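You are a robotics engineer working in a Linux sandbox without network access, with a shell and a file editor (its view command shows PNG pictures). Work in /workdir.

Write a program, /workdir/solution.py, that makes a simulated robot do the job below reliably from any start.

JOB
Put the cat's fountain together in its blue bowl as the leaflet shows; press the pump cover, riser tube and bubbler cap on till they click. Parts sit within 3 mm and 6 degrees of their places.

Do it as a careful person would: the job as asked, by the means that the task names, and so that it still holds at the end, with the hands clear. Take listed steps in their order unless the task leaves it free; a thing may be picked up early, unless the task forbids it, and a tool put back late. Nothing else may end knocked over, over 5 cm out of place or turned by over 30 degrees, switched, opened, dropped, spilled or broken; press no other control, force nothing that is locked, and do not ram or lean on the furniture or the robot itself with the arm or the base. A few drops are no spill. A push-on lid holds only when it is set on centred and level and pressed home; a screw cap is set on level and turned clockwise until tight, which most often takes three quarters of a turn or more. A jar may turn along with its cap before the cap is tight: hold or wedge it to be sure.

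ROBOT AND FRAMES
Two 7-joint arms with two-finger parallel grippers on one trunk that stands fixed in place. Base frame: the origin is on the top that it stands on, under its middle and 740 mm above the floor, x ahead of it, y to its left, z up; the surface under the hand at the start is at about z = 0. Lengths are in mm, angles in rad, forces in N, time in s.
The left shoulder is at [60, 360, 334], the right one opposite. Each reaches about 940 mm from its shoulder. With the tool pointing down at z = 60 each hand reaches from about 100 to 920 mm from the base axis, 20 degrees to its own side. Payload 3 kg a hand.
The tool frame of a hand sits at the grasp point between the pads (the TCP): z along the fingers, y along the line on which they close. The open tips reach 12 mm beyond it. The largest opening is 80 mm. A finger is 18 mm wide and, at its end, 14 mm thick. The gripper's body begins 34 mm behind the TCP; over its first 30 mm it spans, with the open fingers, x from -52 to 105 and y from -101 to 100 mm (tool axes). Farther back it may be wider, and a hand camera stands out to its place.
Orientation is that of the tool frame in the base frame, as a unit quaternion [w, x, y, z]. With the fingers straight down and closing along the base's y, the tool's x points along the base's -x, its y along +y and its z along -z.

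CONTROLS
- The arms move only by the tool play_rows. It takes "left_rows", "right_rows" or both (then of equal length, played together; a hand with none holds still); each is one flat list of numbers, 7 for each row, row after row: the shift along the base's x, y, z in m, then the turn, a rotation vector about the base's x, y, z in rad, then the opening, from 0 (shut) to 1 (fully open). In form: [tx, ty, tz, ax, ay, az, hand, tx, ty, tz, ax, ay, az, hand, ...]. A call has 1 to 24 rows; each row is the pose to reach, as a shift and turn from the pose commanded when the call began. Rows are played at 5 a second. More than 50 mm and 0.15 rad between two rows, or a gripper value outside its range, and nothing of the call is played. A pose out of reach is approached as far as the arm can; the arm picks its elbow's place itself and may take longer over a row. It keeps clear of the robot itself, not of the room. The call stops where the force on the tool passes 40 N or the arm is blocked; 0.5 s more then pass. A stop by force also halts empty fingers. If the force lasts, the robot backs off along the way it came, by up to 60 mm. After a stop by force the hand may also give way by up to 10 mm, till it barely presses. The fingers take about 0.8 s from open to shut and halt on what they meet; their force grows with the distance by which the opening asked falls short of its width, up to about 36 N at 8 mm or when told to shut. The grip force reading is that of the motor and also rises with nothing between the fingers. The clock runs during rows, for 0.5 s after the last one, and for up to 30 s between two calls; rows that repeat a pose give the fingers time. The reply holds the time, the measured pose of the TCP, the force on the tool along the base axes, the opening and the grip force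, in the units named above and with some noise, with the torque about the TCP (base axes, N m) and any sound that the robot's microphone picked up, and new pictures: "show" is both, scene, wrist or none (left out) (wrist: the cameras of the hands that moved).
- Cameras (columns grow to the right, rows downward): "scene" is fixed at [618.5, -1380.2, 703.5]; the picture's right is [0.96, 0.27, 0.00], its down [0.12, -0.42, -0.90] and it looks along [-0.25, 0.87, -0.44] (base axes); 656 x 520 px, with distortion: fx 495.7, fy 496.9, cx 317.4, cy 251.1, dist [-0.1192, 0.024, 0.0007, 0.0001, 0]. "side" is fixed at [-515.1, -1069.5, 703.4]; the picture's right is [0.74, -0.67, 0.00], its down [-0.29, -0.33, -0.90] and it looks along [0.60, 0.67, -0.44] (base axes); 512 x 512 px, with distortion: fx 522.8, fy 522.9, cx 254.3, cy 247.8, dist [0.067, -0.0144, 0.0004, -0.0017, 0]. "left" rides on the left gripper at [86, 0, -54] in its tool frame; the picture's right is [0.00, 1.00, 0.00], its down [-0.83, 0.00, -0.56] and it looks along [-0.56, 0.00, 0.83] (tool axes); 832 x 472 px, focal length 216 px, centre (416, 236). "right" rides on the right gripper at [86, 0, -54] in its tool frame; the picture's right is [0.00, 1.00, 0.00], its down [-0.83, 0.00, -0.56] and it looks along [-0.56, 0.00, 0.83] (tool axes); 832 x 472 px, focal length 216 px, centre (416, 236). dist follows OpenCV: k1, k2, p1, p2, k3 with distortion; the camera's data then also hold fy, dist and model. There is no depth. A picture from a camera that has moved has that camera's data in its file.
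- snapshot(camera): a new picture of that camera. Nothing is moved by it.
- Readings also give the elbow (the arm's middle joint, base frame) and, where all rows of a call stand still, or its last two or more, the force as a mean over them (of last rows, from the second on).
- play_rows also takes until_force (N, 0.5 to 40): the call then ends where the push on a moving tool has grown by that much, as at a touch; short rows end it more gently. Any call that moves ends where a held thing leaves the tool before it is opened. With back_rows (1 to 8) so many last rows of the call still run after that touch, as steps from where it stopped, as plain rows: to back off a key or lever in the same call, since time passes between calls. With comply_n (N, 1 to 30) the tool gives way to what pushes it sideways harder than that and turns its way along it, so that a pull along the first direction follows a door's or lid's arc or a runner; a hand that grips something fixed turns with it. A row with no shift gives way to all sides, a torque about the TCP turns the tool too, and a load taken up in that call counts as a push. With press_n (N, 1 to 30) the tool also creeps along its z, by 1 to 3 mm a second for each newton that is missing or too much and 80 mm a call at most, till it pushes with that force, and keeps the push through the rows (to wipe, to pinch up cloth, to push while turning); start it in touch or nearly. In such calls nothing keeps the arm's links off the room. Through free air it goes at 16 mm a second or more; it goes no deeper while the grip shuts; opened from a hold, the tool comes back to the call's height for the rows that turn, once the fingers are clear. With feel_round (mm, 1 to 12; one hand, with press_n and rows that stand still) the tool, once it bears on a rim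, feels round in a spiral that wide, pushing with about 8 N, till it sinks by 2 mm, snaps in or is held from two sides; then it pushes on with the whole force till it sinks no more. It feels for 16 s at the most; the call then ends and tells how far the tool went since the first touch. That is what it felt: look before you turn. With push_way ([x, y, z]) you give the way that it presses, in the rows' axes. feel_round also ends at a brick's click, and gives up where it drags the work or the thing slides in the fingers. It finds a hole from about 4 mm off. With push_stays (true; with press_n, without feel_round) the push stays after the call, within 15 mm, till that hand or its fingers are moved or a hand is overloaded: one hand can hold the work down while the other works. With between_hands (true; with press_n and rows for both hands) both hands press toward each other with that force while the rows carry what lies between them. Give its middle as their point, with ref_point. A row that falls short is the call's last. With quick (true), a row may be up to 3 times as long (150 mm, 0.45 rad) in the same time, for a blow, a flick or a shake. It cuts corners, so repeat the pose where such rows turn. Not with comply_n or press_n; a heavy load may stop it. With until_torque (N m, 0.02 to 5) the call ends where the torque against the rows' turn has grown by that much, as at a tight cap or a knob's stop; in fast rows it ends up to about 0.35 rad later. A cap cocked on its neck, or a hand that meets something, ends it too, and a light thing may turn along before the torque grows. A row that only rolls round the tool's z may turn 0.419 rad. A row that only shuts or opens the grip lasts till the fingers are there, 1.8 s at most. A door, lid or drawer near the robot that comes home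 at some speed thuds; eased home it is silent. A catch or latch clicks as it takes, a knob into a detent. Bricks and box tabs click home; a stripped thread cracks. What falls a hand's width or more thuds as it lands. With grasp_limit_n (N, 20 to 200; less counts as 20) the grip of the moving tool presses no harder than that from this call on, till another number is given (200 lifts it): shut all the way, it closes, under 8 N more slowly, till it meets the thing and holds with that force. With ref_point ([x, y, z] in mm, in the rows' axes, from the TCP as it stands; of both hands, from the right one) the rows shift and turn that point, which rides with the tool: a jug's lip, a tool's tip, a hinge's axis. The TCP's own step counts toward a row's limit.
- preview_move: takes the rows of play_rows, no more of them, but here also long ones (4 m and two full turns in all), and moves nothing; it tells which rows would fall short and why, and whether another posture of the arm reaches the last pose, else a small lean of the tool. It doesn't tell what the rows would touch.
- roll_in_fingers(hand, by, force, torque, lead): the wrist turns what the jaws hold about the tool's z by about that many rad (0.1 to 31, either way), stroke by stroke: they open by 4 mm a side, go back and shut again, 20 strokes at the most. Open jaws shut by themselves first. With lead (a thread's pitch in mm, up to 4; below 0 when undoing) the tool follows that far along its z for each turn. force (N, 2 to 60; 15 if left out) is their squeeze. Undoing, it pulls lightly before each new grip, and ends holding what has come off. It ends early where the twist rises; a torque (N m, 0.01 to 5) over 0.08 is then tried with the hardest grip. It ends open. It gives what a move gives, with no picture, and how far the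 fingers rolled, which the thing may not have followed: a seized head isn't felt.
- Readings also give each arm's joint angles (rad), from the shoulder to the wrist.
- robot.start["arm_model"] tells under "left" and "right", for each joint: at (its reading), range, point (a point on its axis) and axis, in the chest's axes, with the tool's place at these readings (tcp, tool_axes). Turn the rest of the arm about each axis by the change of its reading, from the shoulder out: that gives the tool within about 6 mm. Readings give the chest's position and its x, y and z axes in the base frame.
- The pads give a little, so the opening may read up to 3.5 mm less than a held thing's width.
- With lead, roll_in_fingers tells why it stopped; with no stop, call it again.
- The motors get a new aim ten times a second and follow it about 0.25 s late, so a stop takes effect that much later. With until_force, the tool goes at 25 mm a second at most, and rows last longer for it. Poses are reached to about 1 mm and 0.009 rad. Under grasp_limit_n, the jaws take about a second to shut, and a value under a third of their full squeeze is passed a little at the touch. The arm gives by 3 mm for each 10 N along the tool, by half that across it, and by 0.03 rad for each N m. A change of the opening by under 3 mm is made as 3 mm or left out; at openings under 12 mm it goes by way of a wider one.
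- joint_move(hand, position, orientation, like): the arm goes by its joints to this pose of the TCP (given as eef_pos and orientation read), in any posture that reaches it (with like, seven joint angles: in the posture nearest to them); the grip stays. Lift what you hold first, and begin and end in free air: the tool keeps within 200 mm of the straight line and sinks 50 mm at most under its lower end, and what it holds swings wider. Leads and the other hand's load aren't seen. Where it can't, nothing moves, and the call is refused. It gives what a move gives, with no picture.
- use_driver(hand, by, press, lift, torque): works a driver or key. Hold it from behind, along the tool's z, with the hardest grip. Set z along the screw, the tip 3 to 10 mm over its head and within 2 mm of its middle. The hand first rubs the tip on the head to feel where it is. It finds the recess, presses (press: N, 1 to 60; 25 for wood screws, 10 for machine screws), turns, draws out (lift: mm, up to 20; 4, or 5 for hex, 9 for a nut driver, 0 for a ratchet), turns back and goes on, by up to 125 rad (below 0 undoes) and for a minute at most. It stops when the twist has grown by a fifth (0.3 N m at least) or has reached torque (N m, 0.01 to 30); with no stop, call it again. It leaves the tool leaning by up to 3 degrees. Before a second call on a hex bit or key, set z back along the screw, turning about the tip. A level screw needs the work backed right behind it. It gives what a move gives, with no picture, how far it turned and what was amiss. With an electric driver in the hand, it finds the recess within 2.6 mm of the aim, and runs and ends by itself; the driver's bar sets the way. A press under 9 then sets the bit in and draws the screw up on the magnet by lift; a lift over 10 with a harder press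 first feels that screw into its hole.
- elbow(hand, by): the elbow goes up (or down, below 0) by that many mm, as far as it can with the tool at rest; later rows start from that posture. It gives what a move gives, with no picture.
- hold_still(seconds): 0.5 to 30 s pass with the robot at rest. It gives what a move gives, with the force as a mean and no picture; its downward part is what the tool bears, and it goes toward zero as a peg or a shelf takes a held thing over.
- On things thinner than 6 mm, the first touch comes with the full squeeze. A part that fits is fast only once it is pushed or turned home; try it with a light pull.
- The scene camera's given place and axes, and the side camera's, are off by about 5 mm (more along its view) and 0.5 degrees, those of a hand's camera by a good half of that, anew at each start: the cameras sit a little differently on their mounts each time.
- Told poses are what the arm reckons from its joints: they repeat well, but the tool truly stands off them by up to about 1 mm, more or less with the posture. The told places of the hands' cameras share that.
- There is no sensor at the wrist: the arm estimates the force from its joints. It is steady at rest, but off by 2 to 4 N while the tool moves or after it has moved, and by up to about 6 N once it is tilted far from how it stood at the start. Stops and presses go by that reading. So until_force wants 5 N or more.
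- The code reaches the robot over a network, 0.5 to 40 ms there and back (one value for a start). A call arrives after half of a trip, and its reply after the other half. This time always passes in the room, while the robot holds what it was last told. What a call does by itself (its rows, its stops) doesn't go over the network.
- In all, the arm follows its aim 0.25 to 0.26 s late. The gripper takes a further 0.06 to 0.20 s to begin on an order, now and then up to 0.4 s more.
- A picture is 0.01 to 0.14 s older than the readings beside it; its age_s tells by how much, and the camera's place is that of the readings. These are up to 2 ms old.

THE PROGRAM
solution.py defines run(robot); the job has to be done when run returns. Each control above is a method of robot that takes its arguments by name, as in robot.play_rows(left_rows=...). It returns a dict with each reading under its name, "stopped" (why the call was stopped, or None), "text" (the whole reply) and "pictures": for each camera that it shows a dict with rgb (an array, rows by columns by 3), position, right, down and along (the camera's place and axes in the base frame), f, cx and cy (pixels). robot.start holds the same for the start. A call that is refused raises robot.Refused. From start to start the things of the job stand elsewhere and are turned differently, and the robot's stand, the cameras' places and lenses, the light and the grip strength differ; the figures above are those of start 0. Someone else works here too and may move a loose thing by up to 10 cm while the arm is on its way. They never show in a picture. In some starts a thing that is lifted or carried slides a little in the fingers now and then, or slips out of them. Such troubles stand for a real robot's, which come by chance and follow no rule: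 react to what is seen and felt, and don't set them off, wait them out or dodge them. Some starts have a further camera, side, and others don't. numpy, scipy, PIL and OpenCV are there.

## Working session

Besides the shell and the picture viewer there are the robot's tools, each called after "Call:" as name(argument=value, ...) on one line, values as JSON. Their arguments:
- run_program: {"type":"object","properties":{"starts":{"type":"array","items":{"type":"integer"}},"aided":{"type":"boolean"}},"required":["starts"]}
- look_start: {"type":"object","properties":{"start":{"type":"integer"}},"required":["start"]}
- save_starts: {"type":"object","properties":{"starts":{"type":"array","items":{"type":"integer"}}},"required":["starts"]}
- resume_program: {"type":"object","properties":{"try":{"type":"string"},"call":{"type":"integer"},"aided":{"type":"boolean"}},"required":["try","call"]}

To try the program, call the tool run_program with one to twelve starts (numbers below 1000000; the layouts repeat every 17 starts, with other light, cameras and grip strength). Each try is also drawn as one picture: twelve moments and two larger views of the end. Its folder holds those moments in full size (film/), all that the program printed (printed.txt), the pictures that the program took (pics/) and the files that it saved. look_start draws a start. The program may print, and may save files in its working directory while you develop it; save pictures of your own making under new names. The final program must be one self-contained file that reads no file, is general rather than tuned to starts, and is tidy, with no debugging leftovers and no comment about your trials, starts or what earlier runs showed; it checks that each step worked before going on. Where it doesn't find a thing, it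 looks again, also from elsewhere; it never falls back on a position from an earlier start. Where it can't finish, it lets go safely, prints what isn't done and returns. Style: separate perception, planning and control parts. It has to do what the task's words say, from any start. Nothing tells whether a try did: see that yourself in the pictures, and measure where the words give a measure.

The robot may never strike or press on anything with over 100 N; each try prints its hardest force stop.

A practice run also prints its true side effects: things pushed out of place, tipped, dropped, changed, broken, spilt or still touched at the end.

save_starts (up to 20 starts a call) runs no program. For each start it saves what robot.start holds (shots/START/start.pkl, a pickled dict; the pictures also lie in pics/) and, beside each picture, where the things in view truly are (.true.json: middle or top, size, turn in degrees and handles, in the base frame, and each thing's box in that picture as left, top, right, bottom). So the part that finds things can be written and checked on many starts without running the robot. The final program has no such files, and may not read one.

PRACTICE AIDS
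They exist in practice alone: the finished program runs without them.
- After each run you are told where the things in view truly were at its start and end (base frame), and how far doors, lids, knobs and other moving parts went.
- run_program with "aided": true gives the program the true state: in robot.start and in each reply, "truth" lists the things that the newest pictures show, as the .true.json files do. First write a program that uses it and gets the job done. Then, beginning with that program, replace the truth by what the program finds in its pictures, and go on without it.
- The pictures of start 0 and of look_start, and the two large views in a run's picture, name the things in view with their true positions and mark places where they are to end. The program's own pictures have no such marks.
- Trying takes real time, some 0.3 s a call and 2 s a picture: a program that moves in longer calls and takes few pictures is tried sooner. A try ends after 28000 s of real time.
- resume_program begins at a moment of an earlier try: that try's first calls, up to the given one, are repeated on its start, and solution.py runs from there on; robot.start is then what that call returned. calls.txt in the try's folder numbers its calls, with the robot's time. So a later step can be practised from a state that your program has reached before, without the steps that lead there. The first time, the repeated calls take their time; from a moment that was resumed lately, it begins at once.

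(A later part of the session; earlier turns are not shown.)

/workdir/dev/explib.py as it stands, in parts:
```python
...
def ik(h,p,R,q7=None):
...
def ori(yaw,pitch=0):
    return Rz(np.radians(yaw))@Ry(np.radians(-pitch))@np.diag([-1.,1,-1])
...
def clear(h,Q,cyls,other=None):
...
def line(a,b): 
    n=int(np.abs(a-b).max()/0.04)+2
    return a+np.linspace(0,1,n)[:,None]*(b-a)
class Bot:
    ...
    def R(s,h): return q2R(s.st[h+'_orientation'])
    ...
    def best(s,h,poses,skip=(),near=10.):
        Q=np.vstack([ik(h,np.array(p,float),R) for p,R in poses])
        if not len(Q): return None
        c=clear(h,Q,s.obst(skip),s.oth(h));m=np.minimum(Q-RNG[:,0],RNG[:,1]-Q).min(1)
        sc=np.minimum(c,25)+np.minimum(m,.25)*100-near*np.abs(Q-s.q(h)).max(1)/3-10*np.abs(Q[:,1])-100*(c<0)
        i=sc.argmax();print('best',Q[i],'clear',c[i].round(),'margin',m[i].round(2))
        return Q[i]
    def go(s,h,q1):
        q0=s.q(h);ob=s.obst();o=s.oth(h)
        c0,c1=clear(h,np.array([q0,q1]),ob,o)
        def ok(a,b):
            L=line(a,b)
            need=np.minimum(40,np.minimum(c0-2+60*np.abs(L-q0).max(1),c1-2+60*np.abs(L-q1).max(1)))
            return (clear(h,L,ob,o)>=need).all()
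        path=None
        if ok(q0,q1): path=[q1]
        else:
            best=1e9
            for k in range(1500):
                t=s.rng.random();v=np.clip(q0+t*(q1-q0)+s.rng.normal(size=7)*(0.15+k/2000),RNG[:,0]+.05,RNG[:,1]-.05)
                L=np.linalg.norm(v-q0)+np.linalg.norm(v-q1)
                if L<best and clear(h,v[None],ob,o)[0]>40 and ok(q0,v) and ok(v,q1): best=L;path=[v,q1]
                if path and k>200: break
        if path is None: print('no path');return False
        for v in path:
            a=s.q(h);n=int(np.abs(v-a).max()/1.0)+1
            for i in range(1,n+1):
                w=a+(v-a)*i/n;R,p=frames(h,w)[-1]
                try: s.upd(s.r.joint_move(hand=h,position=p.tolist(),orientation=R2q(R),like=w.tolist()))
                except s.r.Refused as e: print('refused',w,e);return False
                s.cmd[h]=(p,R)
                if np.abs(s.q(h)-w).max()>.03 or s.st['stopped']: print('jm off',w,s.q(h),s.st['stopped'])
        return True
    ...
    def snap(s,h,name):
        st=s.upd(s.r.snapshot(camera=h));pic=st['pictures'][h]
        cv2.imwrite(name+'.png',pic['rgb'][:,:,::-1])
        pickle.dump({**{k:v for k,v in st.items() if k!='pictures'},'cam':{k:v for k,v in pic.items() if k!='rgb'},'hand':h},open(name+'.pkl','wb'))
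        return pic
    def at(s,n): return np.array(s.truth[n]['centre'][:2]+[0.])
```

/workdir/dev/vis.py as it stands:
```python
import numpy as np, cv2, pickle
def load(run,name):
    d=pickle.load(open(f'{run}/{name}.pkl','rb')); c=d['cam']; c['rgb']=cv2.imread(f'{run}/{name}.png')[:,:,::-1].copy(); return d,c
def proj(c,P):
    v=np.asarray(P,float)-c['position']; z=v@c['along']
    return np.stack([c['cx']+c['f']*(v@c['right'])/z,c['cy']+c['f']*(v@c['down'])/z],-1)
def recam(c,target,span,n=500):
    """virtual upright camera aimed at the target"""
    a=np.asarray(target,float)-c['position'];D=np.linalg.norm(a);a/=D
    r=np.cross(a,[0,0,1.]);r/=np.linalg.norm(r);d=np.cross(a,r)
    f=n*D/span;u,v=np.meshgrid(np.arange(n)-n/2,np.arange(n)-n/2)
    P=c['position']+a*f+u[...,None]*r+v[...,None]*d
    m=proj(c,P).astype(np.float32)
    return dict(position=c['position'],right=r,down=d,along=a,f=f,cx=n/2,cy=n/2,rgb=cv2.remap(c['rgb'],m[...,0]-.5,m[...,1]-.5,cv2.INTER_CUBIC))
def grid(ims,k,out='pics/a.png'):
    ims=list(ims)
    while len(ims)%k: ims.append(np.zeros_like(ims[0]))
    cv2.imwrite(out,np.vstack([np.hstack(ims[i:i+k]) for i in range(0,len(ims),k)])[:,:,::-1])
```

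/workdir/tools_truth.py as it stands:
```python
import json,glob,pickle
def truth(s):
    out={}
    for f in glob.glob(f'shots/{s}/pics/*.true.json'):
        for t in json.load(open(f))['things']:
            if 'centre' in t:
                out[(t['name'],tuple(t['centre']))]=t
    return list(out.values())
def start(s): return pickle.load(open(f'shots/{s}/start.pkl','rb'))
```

```bash
cd /workdir; cat > dev/e3.py <<'E'
def run(robot):
    b=Bot(robot);h='right'
    def view(h,n,yaws,z,name,pitch=0,back=0):
        q=b.best(h,[(b.at(n)+[0,0,z]+ori(y)[:,0]*back,ori(y,pitch)) for y in yaws])
        if q is not None and b.go(h,q): b.snap(h,name)
    def to(h,p,R):
        q=b.best(h,[(p,R)]);return q is not None and b.go(h,q)
    to('left',[450,250,250],ori(0))
    view('right','impeller',range(130,160,10),50,'imp0',0)
    view('right','impeller',range(130,160,10),85,'imp1',0,-70)
    view('right','impeller',range(130,160,10),90,'imp2',20,50)
    view('right','fountain bowl',[180,170,190],70,'bowl0',0)
    view('right','c1',range(90,270,10),45,'c1',0)
    view('right','c2',range(90,270,10),45,'c2',0)
    # look at the right hand with the left camera
    to('right',[400,-130,150],ori(0))
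    if to('left',[400,90,200],ori(-90,50)): b.snap('left','hand_y')
    to('right',[400,-130,150],ori(-90));b.snap('left','hand_cam')
    to('right',[400,-130,150],ori(90));b.snap('left','hand_back')
    to('right',[400,-100,200],ori(90,0));b.snap('left','hand_back2')
    to('right',[400,-100,200],ori(0,0));b.snap('left','hand_y2')
    to('left',[450,300,250],ori(0))
    to('right',[290,-360,130],ori(180))
    for az in (0,-45):
      for r in (105,120,135,150,170):
        o=[]
        for tilt in (0,10,20,30):
            p=np.array([60+r*np.cos(np.radians(az)),-360+r*np.sin(np.radians(az)),33]);R=ori(180+az,tilt)
            p0,R0=b.cmd[h]
            t=robot.preview_move(right_rows=list((p-p0)/1000)+list(Rot.from_matrix(R@R0.T).as_rotvec())+[1])['text']
            Q=ik(h,p,R);c=clear(h,Q,[]).max() if len(Q) else -99
            o.append(('ok' if 'every' in t else 'other' if 'another' in t else 'lean' if 'turned by' in t else 'no')+'(%d)'%c)
        print(az,r,o)
E
sed -i "s/>.03 or s.st/>.15 or s.st/" dev/explib.py
cat dev/explib.py dev/e3.py > solution.py
```

```text
(no output)
```

Call:
run_program(starts=[13], aided=true)

```text
start 13: the program ran to its end; ended at 70 s after 89 calls; force stops 0; side effects: none; picture: runs/006_start13/film.png
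truly, at the start (base frame, mm): fountain bowl middle [314.0, -348.0, 30.0], turned -89.0 degrees; pump motor middle [143.0, -249.0, 11.0], turned -121.0 degrees; impeller middle [221.0, -487.0, 18.0], turned -81.0 degrees; foam sleeve middle [225.0, -563.0, 13.0], turned -90.0 degrees; filter holder middle [375.0, -560.0, 11.0], turned -65.0 degrees; charcoal cartridge middle [146.0, -512.0, 8.0], turned -84.0 degrees; charcoal cartridge middle [183.0, -635.0, 8.0], turned -106.0 degrees; drinking disc middle [392.0, -137.0, 11.0], turned -100.0 degrees; spout cup middle [114.0, -116.0, 14.0], turned -102.0 degrees; pump cover middle [226.0, -116.0, 15.0], turned -88.0 degrees; riser tube middle [188.0, -726.0, 35.0], turned -110.0 degrees; bubbler cap middle [281.0, -782.0, 8.0], turned -96.0 degrees; white clothespin middle [235.0, 15.0, 8.0], turned 14.0 degrees; yellow t-shirt middle [416.0, 261.0, 2.0], its own corners (two of the hem, then the upper outer ends) [[166.0, 398.0, 2.0], [207.0, 67.0, 2.0], [561.0, 24.0, 3.0], [499.0, 525.0, 3.0]], the middle of its top edge [617.0, 285.0, 2.0], 100% lying open; fountain leaflet middle [604.0, -400.0, 133.0], turned -90.0 degrees
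truly, at the end (base frame, mm): fountain bowl middle [314.0, -348.0, 30.0], turned -89.0 degrees; pump motor middle [143.0, -249.0, 11.0], turned -121.0 degrees; impeller middle [221.0, -487.0, 18.0], turned -81.0 degrees; foam sleeve middle [225.0, -563.0, 13.0], turned -90.0 degrees; filter holder middle [375.0, -560.0, 11.0], turned -65.0 degrees; charcoal cartridge middle [146.0, -512.0, 8.0], turned -84.0 degrees; charcoal cartridge middle [183.0, -635.0, 8.0], turned -106.0 degrees; drinking disc middle [392.0, -137.0, 11.0], turned -100.0 degrees; spout cup middle [114.0, -116.0, 14.0], turned -102.0 degrees; pump cover middle [226.0, -116.0, 15.0], turned -88.0 degrees; riser tube middle [188.0, -726.0, 35.0], turned -110.0 degrees; bubbler cap middle [281.0, -782.0, 8.0], turned -96.0 degrees; impeller stand middle [221.0, -487.0, 6.0], turned -81.0 degrees; yellow t-shirt middle [416.0, 261.0, 2.0], its own corners (two of the hem, then the upper outer ends) [[166.0, 398.0, 2.0], [207.0, 67.0, 2.0], [561.0, 24.0, 3.0], [499.0, 525.0, 3.0]], the middle of its top edge [617.0, 285.0, 2.0], 100% lying open; fountain leaflet middle [604.0, -400.0, 133.0], turned -90.0 degrees; white clothespin middle [235.0, 15.0, 8.0], turned 14.0 degrees
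best [ 0.24 -0.31  0.03  2.64  0.01  0.82  0.26] clear 161.0 margin 0.4
best [-0.83  0.22  0.35  2.8   2.63 -0.15  0.9 ] clear 20.0 margin 0.24
best [ 0.31 -0.08 -0.8   3.01  2.85 -0.19  0.49] clear -23.0 margin 0.01
jm off [-0.2  -0.07 -0.36  2.82  2.67 -0.21  0.58] [-0.44 -0.07 -0.17  2.81  2.79 -0.2   0.41] None
refused [ 0.31 -0.08 -0.8   3.01  2.85 -0.19  0.49] it found no way there; nothing moved
best [-2.62  0.28  1.85  2.92 -0.51  0.73 -2.87] clear 34.0 margin 0.12
best [-2.47 -0.29  2.33  2.69 -2.44 -0.32 -0.97] clear -2.0 margin 0.25
best [-1.08  0.19 -0.18  2.88 -2.7  -0.08 -1.69] clear 25.0 margin 0.16
refused [-1.08  0.19 -0.18  2.88 -2.7  -0.08 -1.69] it found no way there; nothing moved
best [-0.86  0.41 -0.42  2.49 -2.6  -0.32 -2.64] clear 28.0 margin 0.26
best [ 0.11 -0.06  0.49  2.69  0.06  0.5   0.55] clear 116.0 margin 0.34
best [ 0.72 -0.14 -0.22  2.71  1.5   0.71 -2.35] clear 94.0 margin 0.33
best [-0.75 -0.26  1.42  2.67  0.49  0.56  1.82] clear 86.0 margin 0.26
best [-1.9   0.07  2.48  2.69 -0.09  0.5  -0.91] clear 106.0 margin 0.34
jm off [-1.51 -0.04  2.12  2.69  0.1   0.52  0.  ] [-1.36 -0.05  1.98  2.68  0.13  0.53 -0.02] None
best [-1.87  0.17  2.51  2.61 -0.16  0.67 -0.8 ] clear 131.0 margin 0.36
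best [-1.94  0.16  2.58  2.61 -0.14  0.67  0.75] clear 80.0 margin 0.28
best [-0.24 -0.37  0.4   2.67  0.19  0.83  0.01] clear 161.0 margin 0.37
best [-1.58 -0.18  1.44  2.74 -2.73 -0.46 -0.51] clear 51.0 margin 0.11
0 105 ['no(-99)', 'no(18)', 'no(21)', 'lean(17)']
0 120 ['no(13)', 'lean(21)', 'lean(21)', 'lean(17)']
0 135 ['lean(21)', 'lean(21)', 'ok(21)', 'ok(17)']
0 150 ['lean(21)', 'ok(21)', 'ok(21)', 'ok(17)']
0 170 ['other(21)', 'ok(21)', 'ok(21)', 'other(17)']
-45 105 ['no(-99)', 'no(18)', 'lean(21)', 'lean(17)']
-45 120 ['lean(13)', 'lean(21)', 'lean(21)', 'other(17)']
-45 135 ['lean(21)', 'lean(21)', 'other(21)', 'other(17)']
-45 150 ['other(21)', 'other(21)', 'other(21)', 'other(17)']
-45 170 ['other(21)', 'other(21)', 'other(21)', 'other(17)']
```

```bash
cd /workdir; python3 -c "
from dev.vis import *
R='runs/006_start13'
L=[('imp0',[221,-487,16],60),('imp2',[221,-487,16],60),('c2',[183,-635,8],60),('bowl0',[314,-348,20],240)]
ims=[]
for n,t,s in L:
    d,c=load(R,n); v=recam(c,t,s,450); ims.append(v['rgb'])
for n in ['hand_y','hand_cam','hand_back','hand_y2']:
    d,c=load(R,n); v=recam(c,np.array(d['right_eef_pos'])+[0,0,70],330,450); ims.append(v['rgb'])
grid(ims,4)
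"
```

```text
(no output)
```

View /workdir/pics/a.png

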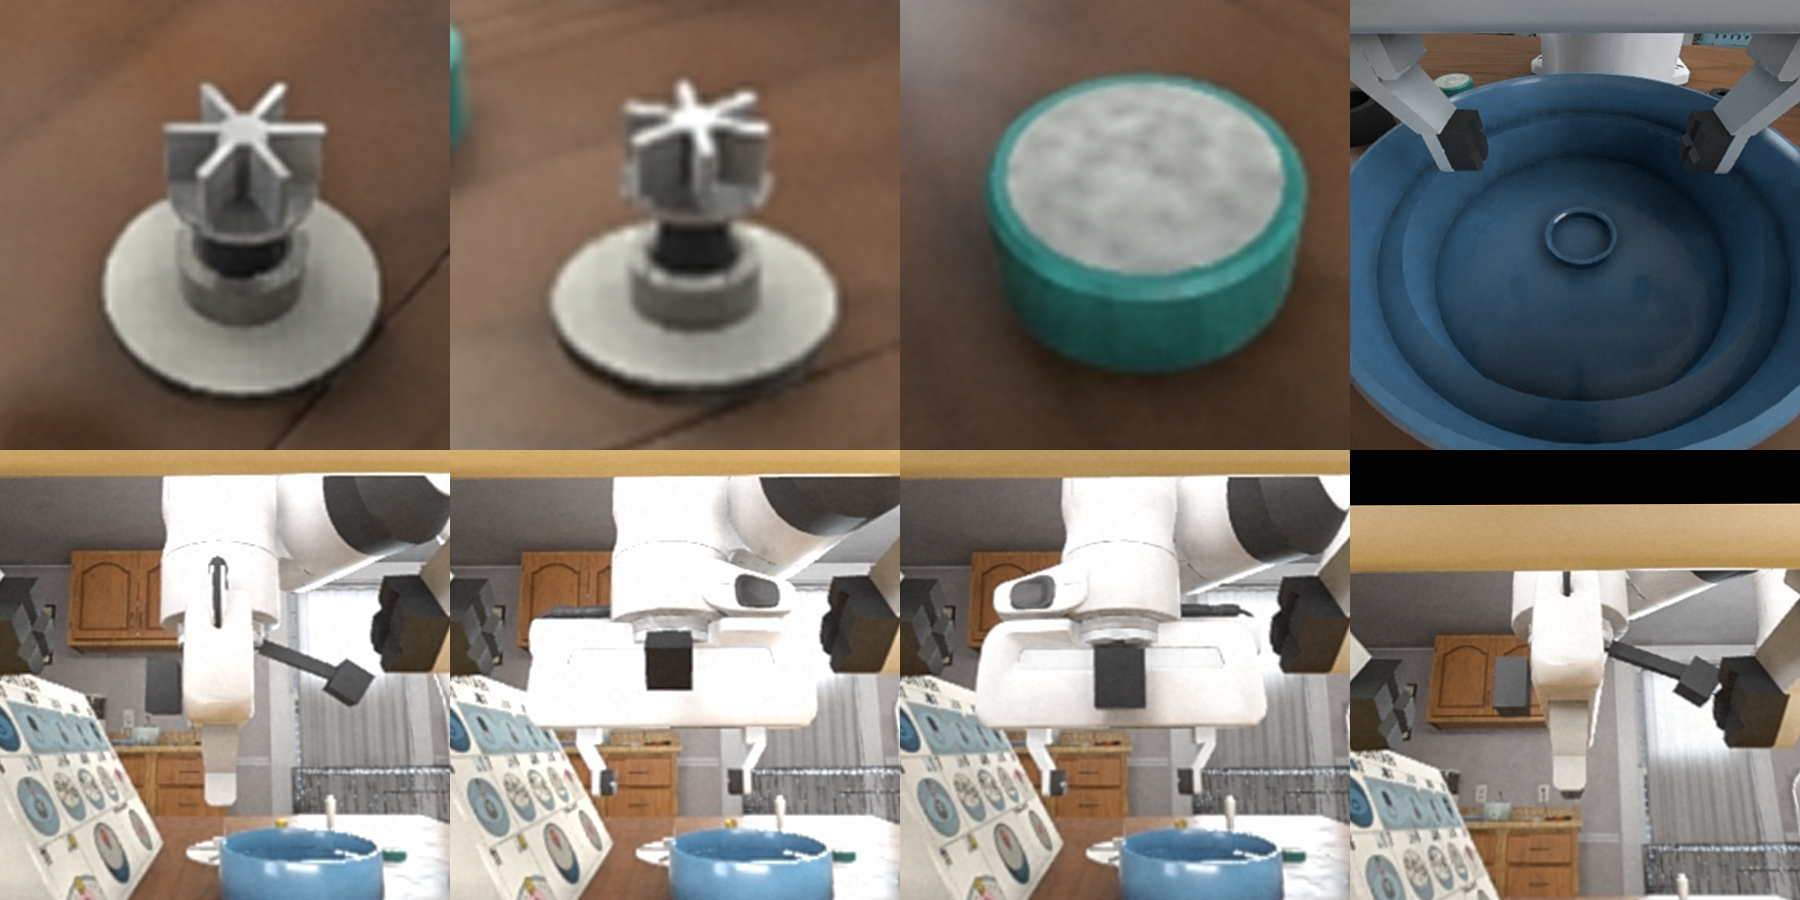

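```bash
cd /workdir; cat >> dev/vis.py <<'E'
def rect(c,o,ex,ey,xr,yr,s=3,g=10):
    u,v=np.meshgrid(np.arange(xr[0],xr[1],1/s),np.arange(yr[0],yr[1],1/s))
    m=proj(c,np.asarray(o,float)+u[...,None]*np.asarray(ex)+v[...,None]*np.asarray(ey)).astype(np.float32)
    im=cv2.remap(c['rgb'],m[...,0]-.5,m[...,1]-.5,cv2.INTER_CUBIC);ov=im.copy()
    for x in range(int(np.ceil(xr[0]/g))*g,xr[1],g):
        cv2.line(ov,(int((x-xr[0])*s),0),(int((x-xr[0])*s),9999),(255,0,0) if x%(5*g)==0 else (0,200,255),1)
        if x%(5*g)==0: cv2.putText(im,str(x),(int((x-xr[0])*s)+2,12),0,.5,(0,255,0),2)
    for y in range(int(np.ceil(yr[0]/g))*g,yr[1],g):
        cv2.line(ov,(0,int((y-yr[0])*s)),(9999,int((y-yr[0])*s)),(255,0,0) if y%(5*g)==0 else (0,200,255),1)
        if y%(5*g)==0: cv2.putText(im,str(y),(2,int((y-yr[0])*s)-2),0,.5,(0,255,0),2)
    return cv2.addWeighted(im,.7,ov,.3,0)
E
python3 -c "
from dev.vis import *
from scipy.spatial.transform import Rotation as Rot
R='runs/006_start13'
ims=[]
for n,a,b,off in [('hand_y',0,1,0),('hand_y2',0,1,0),('hand_cam',1,0,0),('hand_back',1,0,0)]:
    d,c=load(R,n);q=d['right_orientation'];M=Rot.from_quat(q[1:]+q[:1]).as_matrix()
    print(n,(c['position']-d['right_eef_pos'])@M)
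    ims.append(rect(c,np.array(d['right_eef_pos'])+M[:,b]*off,M[:,a],M[:,2],(-130,130),(-170,30),3.2))
grid(ims,2)
"
```

```text
hand_y [  1.97259798 317.03529009 -18.96269211]
hand_y2 [  2.11179258 286.49628821  30.60371179]
hand_cam [ 3.16546547e+02 -3.04460329e-01 -2.00955397e+01]
hand_back [-316.24470832    1.25529168  -19.99121558]
```

View /workdir/pics/a.png

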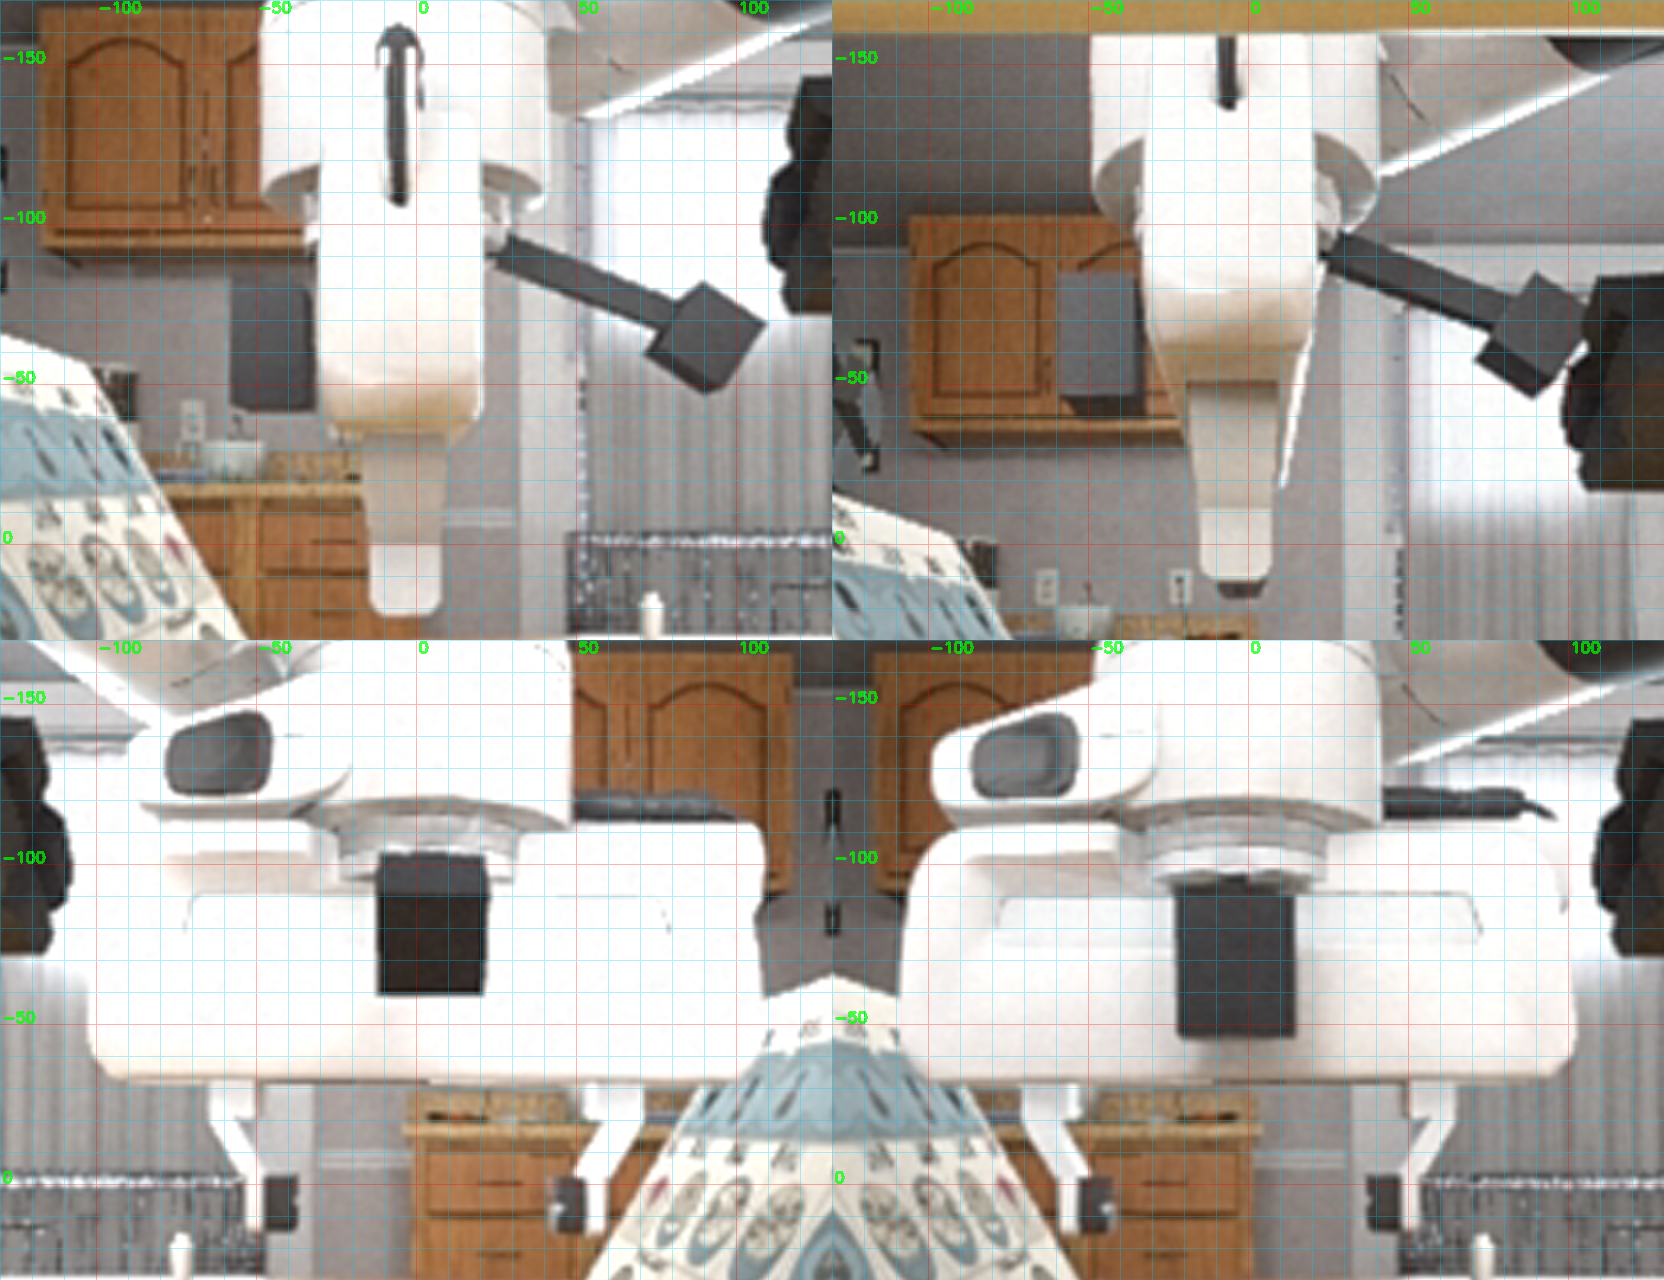

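```bash
cd /workdir
cat > dev/e4.py <<'E'
import re
def run(robot):
    b=Bot(robot);h='right';rng=np.random.default_rng(1);D=[]
    def to(h,p,R):
        q=b.best(h,[(p,R)]);return q is not None and b.go(h,q)
    to('left',[450,300,250],ori(0))
    def probe(h,az,z,R,tag,r0=250,r1=80):
        e=np.array([np.cos(np.radians(az)),np.sin(np.radians(az)),0]);B=np.array([60,-360,z])
        p0,R0=b.cmd[h];rv=list(Rot.from_matrix(R@R0.T).as_rotvec())
        rs=np.linspace(r0,r1,24);rows=[]
        for r in rs: rows+=list((B+e*r-p0)/1000)+rv+[1]
        t=robot.preview_move(**{h+'_rows':[float(v) for v in rows]})['text']
        m=re.search(r'\(row (\d+): (.*?); short by ([\d.]+) mm and ([\d.]+)',t)
        if m: D.append((tag,az,z,R,int(m[1]),rs[int(m[1])-1],m[2],float(m[3]),float(m[4]),t))
        else: D.append((tag,az,z,R,0,r1,'free',0,0,t))
    def Rx(a): return Rot.from_euler('x',a,degrees=True).as_matrix()
    for az in (0,-50,50):
        e=np.array([np.cos(np.radians(az)),np.sin(np.radians(az)),0]);B=np.array([60,-360,130])
        if to(h,B+e*280,ori(az,-40)):
            for k in range(120):
                a=az+rng.uniform(-30,30)
                probe(h,a,rng.choice([20,30,40,70,110]),ori(a+rng.uniform(-50,50),-rng.uniform(25,70))@Rx(rng.uniform(-10,10)),'in',240,80)
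        if to(h,B+e*230,ori(az+180,0)):
            for k in range(120):
                a=az+rng.uniform(-30,30)
                probe(h,a,rng.choice([20,30,40,70,110]),ori(180+a+rng.uniform(-45,45),rng.uniform(0,45))@Rx(rng.uniform(-10,10)),'out',230,80)
    pickle.dump(D,open('probe.pkl','wb'))
E
cat dev/explib.py dev/e4.py > solution.py
```

```text
(no output)
```

Call:
run_program(starts=[13], aided=true)

```text
start 13: the program ran to its end; ended at 43 s after 740 calls; force stops 0; side effects: none; picture: runs/007_start13/film.png
truly, at the start (base frame, mm): fountain bowl middle [314.0, -348.0, 30.0], turned -89.0 degrees; pump motor middle [143.0, -249.0, 11.0], turned -121.0 degrees; impeller middle [221.0, -487.0, 18.0], turned -81.0 degrees; foam sleeve middle [225.0, -563.0, 13.0], turned -90.0 degrees; filter holder middle [375.0, -560.0, 11.0], turned -65.0 degrees; charcoal cartridge middle [146.0, -512.0, 8.0], turned -84.0 degrees; charcoal cartridge middle [183.0, -635.0, 8.0], turned -106.0 degrees; drinking disc middle [392.0, -137.0, 11.0], turned -100.0 degrees; spout cup middle [114.0, -116.0, 14.0], turned -102.0 degrees; pump cover middle [226.0, -116.0, 15.0], turned -88.0 degrees; riser tube middle [188.0, -726.0, 35.0], turned -110.0 degrees; bubbler cap middle [281.0, -782.0, 8.0], turned -96.0 degrees; white clothespin middle [235.0, 15.0, 8.0], turned 14.0 degrees; yellow t-shirt middle [416.0, 261.0, 2.0], its own corners (two of the hem, then the upper outer ends) [[166.0, 398.0, 2.0], [207.0, 67.0, 2.0], [561.0, 24.0, 3.0], [499.0, 525.0, 3.0]], the middle of its top edge [617.0, 285.0, 2.0], 100% lying open; fountain leaflet middle [604.0, -400.0, 133.0], turned -90.0 degrees
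truly, at the end (base frame, mm): fountain bowl middle [314.0, -348.0, 30.0], turned -89.0 degrees; pump motor middle [143.0, -249.0, 11.0], turned -121.0 degrees; impeller middle [221.0, -487.0, 18.0], turned -81.0 degrees; foam sleeve middle [225.0, -563.0, 13.0], turned -90.0 degrees; filter holder middle [375.0, -560.0, 11.0], turned -65.0 degrees; charcoal cartridge middle [146.0, -512.0, 8.0], turned -84.0 degrees; charcoal cartridge middle [183.0, -635.0, 8.0], turned -106.0 degrees; drinking disc middle [392.0, -137.0, 11.0], turned -100.0 degrees; spout cup middle [114.0, -116.0, 14.0], turned -102.0 degrees; pump cover middle [226.0, -116.0, 15.0], turned -88.0 degrees; riser tube middle [188.0, -726.0, 35.0], turned -110.0 degrees; bubbler cap middle [281.0, -782.0, 8.0], turned -96.0 degrees; white clothespin middle [235.0, 15.0, 8.0], turned 14.0 degrees; yellow t-shirt middle [416.0, 261.0, 2.0], its own corners (two of the hem, then the upper outer ends) [[166.0, 398.0, 2.0], [207.0, 67.0, 2.0], [561.0, 24.0, 3.0], [499.0, 525.0, 3.0]], the middle of its top edge [617.0, 285.0, 2.0], 100% lying open; impeller stand middle [221.0, -487.0, 6.0], turned -81.0 degrees; folded blue t-shirt middle [448.0, 672.0, 31.0], turned -89.0 degrees
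best [ 0.14 -0.35  0.01  2.67  0.    0.82  0.15] clear 161.0 margin 0.37
best [-0.18  0.04  0.18  2.62 -0.01  1.18  0.01] clear 58.0 margin 0.42
jm off [-0.18  0.04  0.18  2.62 -0.01  1.18  0.01] [-0.46  0.04  0.46  2.62 -0.02  1.18  0.02] None
best [-1.57  0.17  1.7   2.73  2.75 -0.46  0.49] clear 51.0 margin 0.12
jm off [-0.75  0.02  0.81  2.65  0.76  0.71  0.08] [-0.43  0.02  0.48  2.64  0.76  0.71  0.08] None
jm off [-1.05 -0.    1.16  2.67  1.55  0.24  0.15] [-0.38  0.    0.49  2.67  1.56  0.24  0.14] None
best [-0.24  0.05 -0.63  2.62  0.03  1.18 -0.02] clear 94.0 margin 0.42
best [-2.44  0.17  1.7   2.73  2.75 -0.46  0.49] clear 51.0 margin 0.12
best [-1.64 -0.05  2.51  2.62  0.03  1.18 -0.02] clear 89.0 margin 0.35
best [-0.69  0.17  1.7   2.73  2.75 -0.46  0.49] clear 51.0 margin 0.12
jm off [-1.23  0.03  2.16  2.66  0.94  0.63  0.14] [-1.39  0.02  2.31  2.66  0.94  0.64  0.14] None
```

```bash
cd /workdir; cat > dev/fitguard.py <<'E'
import pickle,numpy as np,collections
np.set_printoptions(precision=1,suppress=True,linewidth=170)
D=pickle.load(open('runs/007_start13/probe.pkl','rb'))
print(collections.Counter((d[0],d[6],d[4]>1) for d in D))
print(np.percentile([d[7] for d in D if 'body' in d[6] and d[4]>1],[0,10,50,90,100]))
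def box(x,y,z,s=6):
    return np.array(np.meshgrid(*[np.linspace(a,b,int((b-a)/s)+2) for a,b in(x,y,z)])).reshape(3,-1).T
c,s=.83,.56
cam=box((-12.5,12.5),(-12.5,12.5),(-12.5,12.5))@np.array([[c,0,s],[0,1,0],[-s,0,c]])+[93,0,-66]
parts={'body':box((-19,19),(-102,102),(-115,-36),10),'back':box((-53,-28),(-16,16),(-85,-46)),'cam':cam,'fing':np.vstack([box((-9,9),(40,54),(-6,11)),box((-9,9),(-54,-40),(-6,11)),box((-10,10),(52,66),(-36,-20)),box((-10,10),(-66,-52),(-36,-20))])}
rows=[]
for tag,az,z,R,k,r,why,sh,sr,t in D:
    if 'body' not in why or k<=1 or sr>0.01: continue
    e=np.array([np.cos(np.radians(az)),np.sin(np.radians(az)),0]);p=e*(r+sh)+[0,0,z]
    best=[]
    for n,P in parts.items():
        W=P@R.T+p;rr=np.hypot(W[:,0],W[:,1]);i=(rr+np.clip(W[:,2],0,140)*.1).argmin();best.append((rr[i]+np.clip(W[i,2],0,140)*.1,n,rr[i],W[i,2],np.degrees(np.arctan2(W[i,1],W[i,0]))))
    b=min(best);rows.append((tag,)+b[1:]+(r+sh,))
import cv2
im=np.full((700,1500,3),255,np.uint8)
col={'body':(0,0,255),'back':(0,160,0),'cam':(255,0,0),'fing':(0,0,0)}
for k in range(3):
    for r in range(60,160,10): cv2.line(im,(k*500+(r-60)*5,0),(k*500+(r-60)*5,700),(220,220,220));cv2.putText(im,str(r),(k*500+(r-60)*5,12),0,.45,0)
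for z in range(0,230,20): cv2.line(im,(0,690-z*3),(1500,690-z*3),(220,220,220));cv2.putText(im,str(z),(0,690-z*3),0,.45,0)
for tag,n,r,z,a,R in rows:
    k=0 if a<-25 else 1 if a<25 else 2
    if r<158: cv2.circle(im,(int(k*500+(r-60)*5),int(690-z*3)),4,col[n],-1 if tag=='in' else 1)
cv2.imwrite('pics/a.png',im);print(len(rows))
E
python3 dev/fitguard.py
```

```text
Counter({('in', "the arm would meet the robot's body", True): 283, ('out', "the arm would meet the robot's body", True): 180, ('out', 'joint 5, 6 at its end (1 is at the shoulder)', False): 170, ('in', 'joint 4 at its end (1 is at the shoulder)', True): 43, ('in', 'joint 2, 4 at its end (1 is at the shoulder)', True): 23, ('out', 'joint 6 at its end (1 is at the shoulder)', False): 8, ('in', "the arm would meet the robot's body", False): 8, ('in', 'joint 3, 4 at its end (1 is at the shoulder)', True): 2, ('out', 'joint 4, 6 at its end (1 is at the shoulder)', True): 2, ('in', 'joint 1, 4 at its end (1 is at the shoulder)', True): 1})
[ 3.  3.  6.  9. 10.]
463
```

View /workdir/pics/a.png

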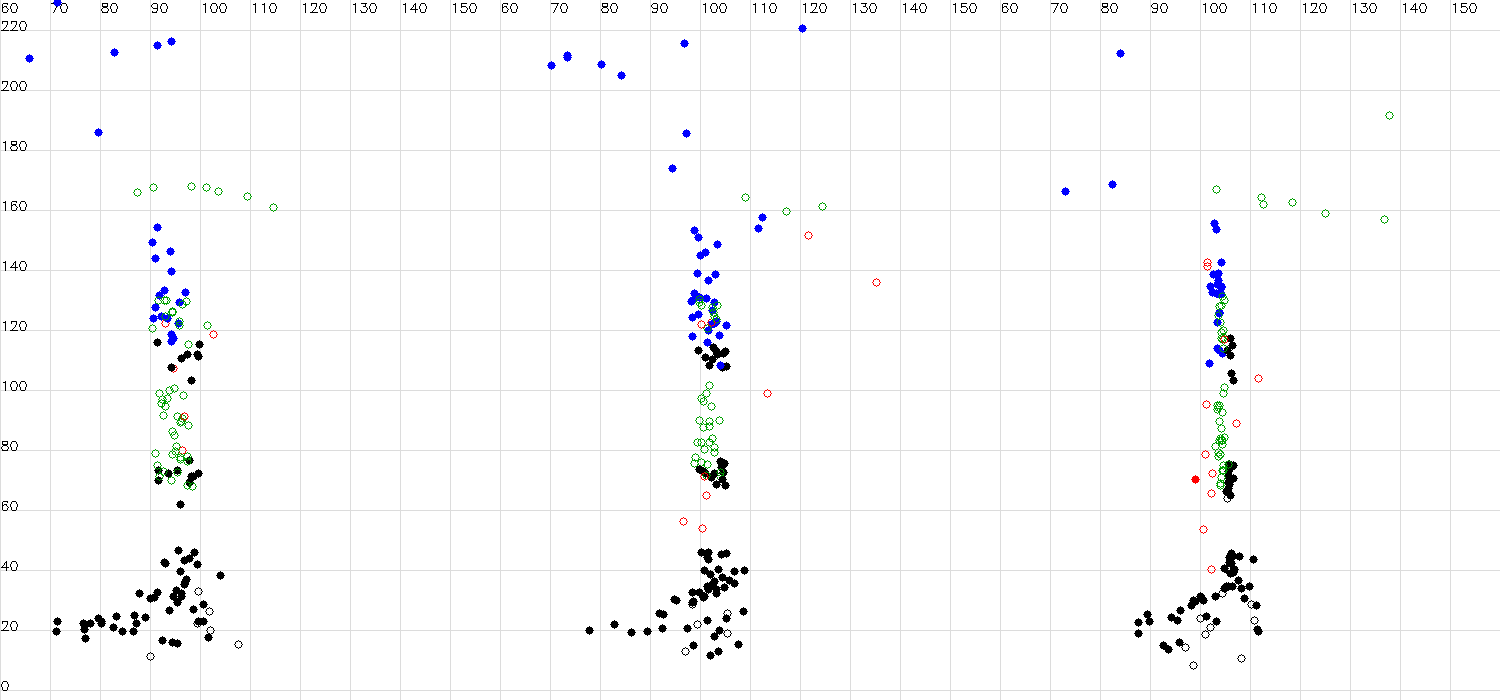

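```bash
cd /workdir; cat > dev/fitguard2.py <<'E'
exec(open('dev/fitguard.py').read().split('rows=[]')[0].replace('print(','(lambda *a:0)('))
from scipy.optimize import least_squares
names=list(parts);P=np.vstack([parts[n] for n in names]);lab=np.concatenate([[i]*len(parts[n]) for i,n in enumerate(names)])
Ws=[];info=[]
for tag,az,z,R,k,r,why,sh,sr,t in D:
    if 'body' not in why or k<=1 or sr>0.01 or z>75: continue
    e=np.array([np.cos(np.radians(az)),np.sin(np.radians(az)),0]);p=e*(r+sh)+[0,0,z]
    Ws.append(P@R.T+p);info.append((tag,az,z,r+sh))
Ws=np.array(Ws)
def dist(x):
    dr=np.hypot(Ws[...,0]-x[0],Ws[...,1]-x[1])-x[2];dz=np.maximum(x[3]-Ws[...,2],Ws[...,2]-x[4])
    return np.hypot(np.maximum(dr,0),np.maximum(dz,0))+np.minimum(np.maximum(dr,dz),0)-x[5]-x[6:][lab]*[0,1,1,1][0]-np.r_[x[6],0,x[7],x[8]][lab]
def dist(x):
    dr=np.hypot(Ws[...,0]-x[0],Ws[...,1]-x[1])-x[2];dz=np.maximum(x[3]-Ws[...,2],Ws[...,2]-x[4])
    return np.hypot(np.maximum(dr,0),np.maximum(dz,0))+np.minimum(np.maximum(dr,dz),0)-x[5]-np.r_[x[6],0,x[7],x[8]][lab]
s=least_squares(lambda x:dist(x).min(1),[3,5,75,50,140,25,0,0,0],loss='cauchy',f_scale=1)
print(s.x);d=dist(s.x);r=d.min(1);l=lab[d.argmin(1)]
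for i,n in enumerate(names): print(n,(l==i).sum(),np.percentile(r[l==i],[0,10,25,50,75,90,100]))
for i in np.argsort(-np.abs(r))[:25]:
    w=Ws[i,d[i].argmin()];print(info[i][0],np.round(info[i][1:]),names[l[i]],r[i].round(1),w.round(),end=' | ')
E
python3 dev/fitguard2.py
```

```text
[  5.5   6.2  90.9  37.3 156.4   5.3  -1.9  -0.4   1.7]
body 23 [-3.1 -1.8 -0.6  0.1  0.5  4.3  9.1]
back 131 [-0.9 -0.5 -0.3  0.   0.3  0.5 15.2]
cam 122 [-0.9 -0.5 -0.3 -0.   0.3  0.6 10.8]
fing 128 [-0.9 -0.5 -0.3 -0.   0.3  0.5  2.9]
out [-77.  30. 148.] back 15.2 [  28. -103.   89.] | out [ 15.  70. 164.] back 11.5 [107.  43. 120.] | in [ 11.  40. 169.] cam 10.8 [112.  13. 157.] | out [ 20.  70. 175.] body 9.1 [ 64.  91. 104.] | in [ 27.  40. 175.] cam 8.5 [103.  43. 154.] | out [-67.  70. 151.] body 6.7 [ 92. -47. 120.] | out [-78.  30. 133.] back 6.6 [ 22. -95.  93.] | out [-39.  70. 151.] back 4.9 [ 82. -59. 122.] | out [  4.  40. 162.] body 4.8 [82. 69. 89.] | in [-12.  40. 155.] body -3.1 [85. 51. 70.] | in [-75.  20. 120.] fing 2.9 [-14. -88.  29.] | in [-49.  20. 142.] body -2.5 [97. -4. 59.] | out [ 20.  70. 154.] body 2.4 [ 53.  91. 117.] | in [ 16.  30. 163.] cam 2.2 [103.  18. 147.] | out [  1.  20. 152.] body -1.9 [73. 70. 54.] | out [-78.  40. 136.] back 1.9 [ 27. -90.  97.] | out [-44.  70. 153.] back 1.3 [ 68. -69. 154.] | out [-10.  40. 157.] body -1.2 [87. 51. 78.] | out [-21.  70. 145.] body 1.1 [ 96.  36. 124.] | in [ 33.  20. 155.] cam 1.0 [101.  25. 133.] | in [ 73.  20. 112.] cam 1.0 [ 40.  97. 128.] | in [ 32.  70. 153.] fing -0.9 [74. 75. 66.] | in [ 75.  40. 160.] cam -0.9 [ 45.  92. 156.] | in [-22.  20. 126.] cam 0.9 [ 95. -31. 125.] | in [ 71.  70. 125.] fing -0.9 [  1. 103.  71.] | 
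```

```bash
cd /workdir
python3 - <<'E'
from tools_truth import *
from dev.vis import *
import cv2
def ray(c,uv):
    K=np.array([[c['f'],0,c['cx']],[0,c.get('fy',c['f']),c['cy']],[0,0,1]])
    n=cv2.undistortPoints(np.array([[uv]],float),K,np.array(c.get('dist',np.zeros(5))))[0,0]
    return c['along']+n[0]*c['right']+n[1]*c['down']
def onz(c,uv,z): r=ray(c,uv);return c['position']+r*(z-c['position'][2])/r[2]
def ony(c,uv,y): r=ray(c,uv);return c['position']+r*(y-c['position'][1])/r[1]
c=start(0)['pictures']['side']
print('pole',onz(c,(124,292),0),[ony(c,uv,0).round() for uv in[(116,270),(64,130),(22,5)]])
c=start(0)['pictures']['scene']
print('leaflet',onz(c,(369,383),0),onz(c,(463,403),0))
d,c=load('runs/002_start0','r3') if 0 else (0,0)
import json
c={k:np.array(v) for k,v in json.load(open('runs/002_start0/pics/011_right.json')).items()}
for uv in [(299,75),(735,76),(302,386),(729,383)]:
    uv=(831-uv[0],471-uv[1]);print(uv,onz(c,uv,265).round(),onz(c,uv,3).round())
E
```

```text
pole [20.38020618 30.3147435   0.        ] [array([-8.,  0., 88.]), array([-79.,   0., 442.]), array([-115.,    0.,  672.])]
leaflet [ 502.11752316 -569.01044224    0.        ] [ 697.62567081 -580.14631262    0.        ]
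(532, 396) [ 636. -177.  265.] [-2129. -1381.     3.]
(96, 395) [ 638. -566.  265.] [-2148.  2755.     3.]
(529, 85) [ 389. -291.  265.] [ 505. -169.    3.]
(102, 88) [ 388. -251.  265.] [ 509. -597.    3.]
```

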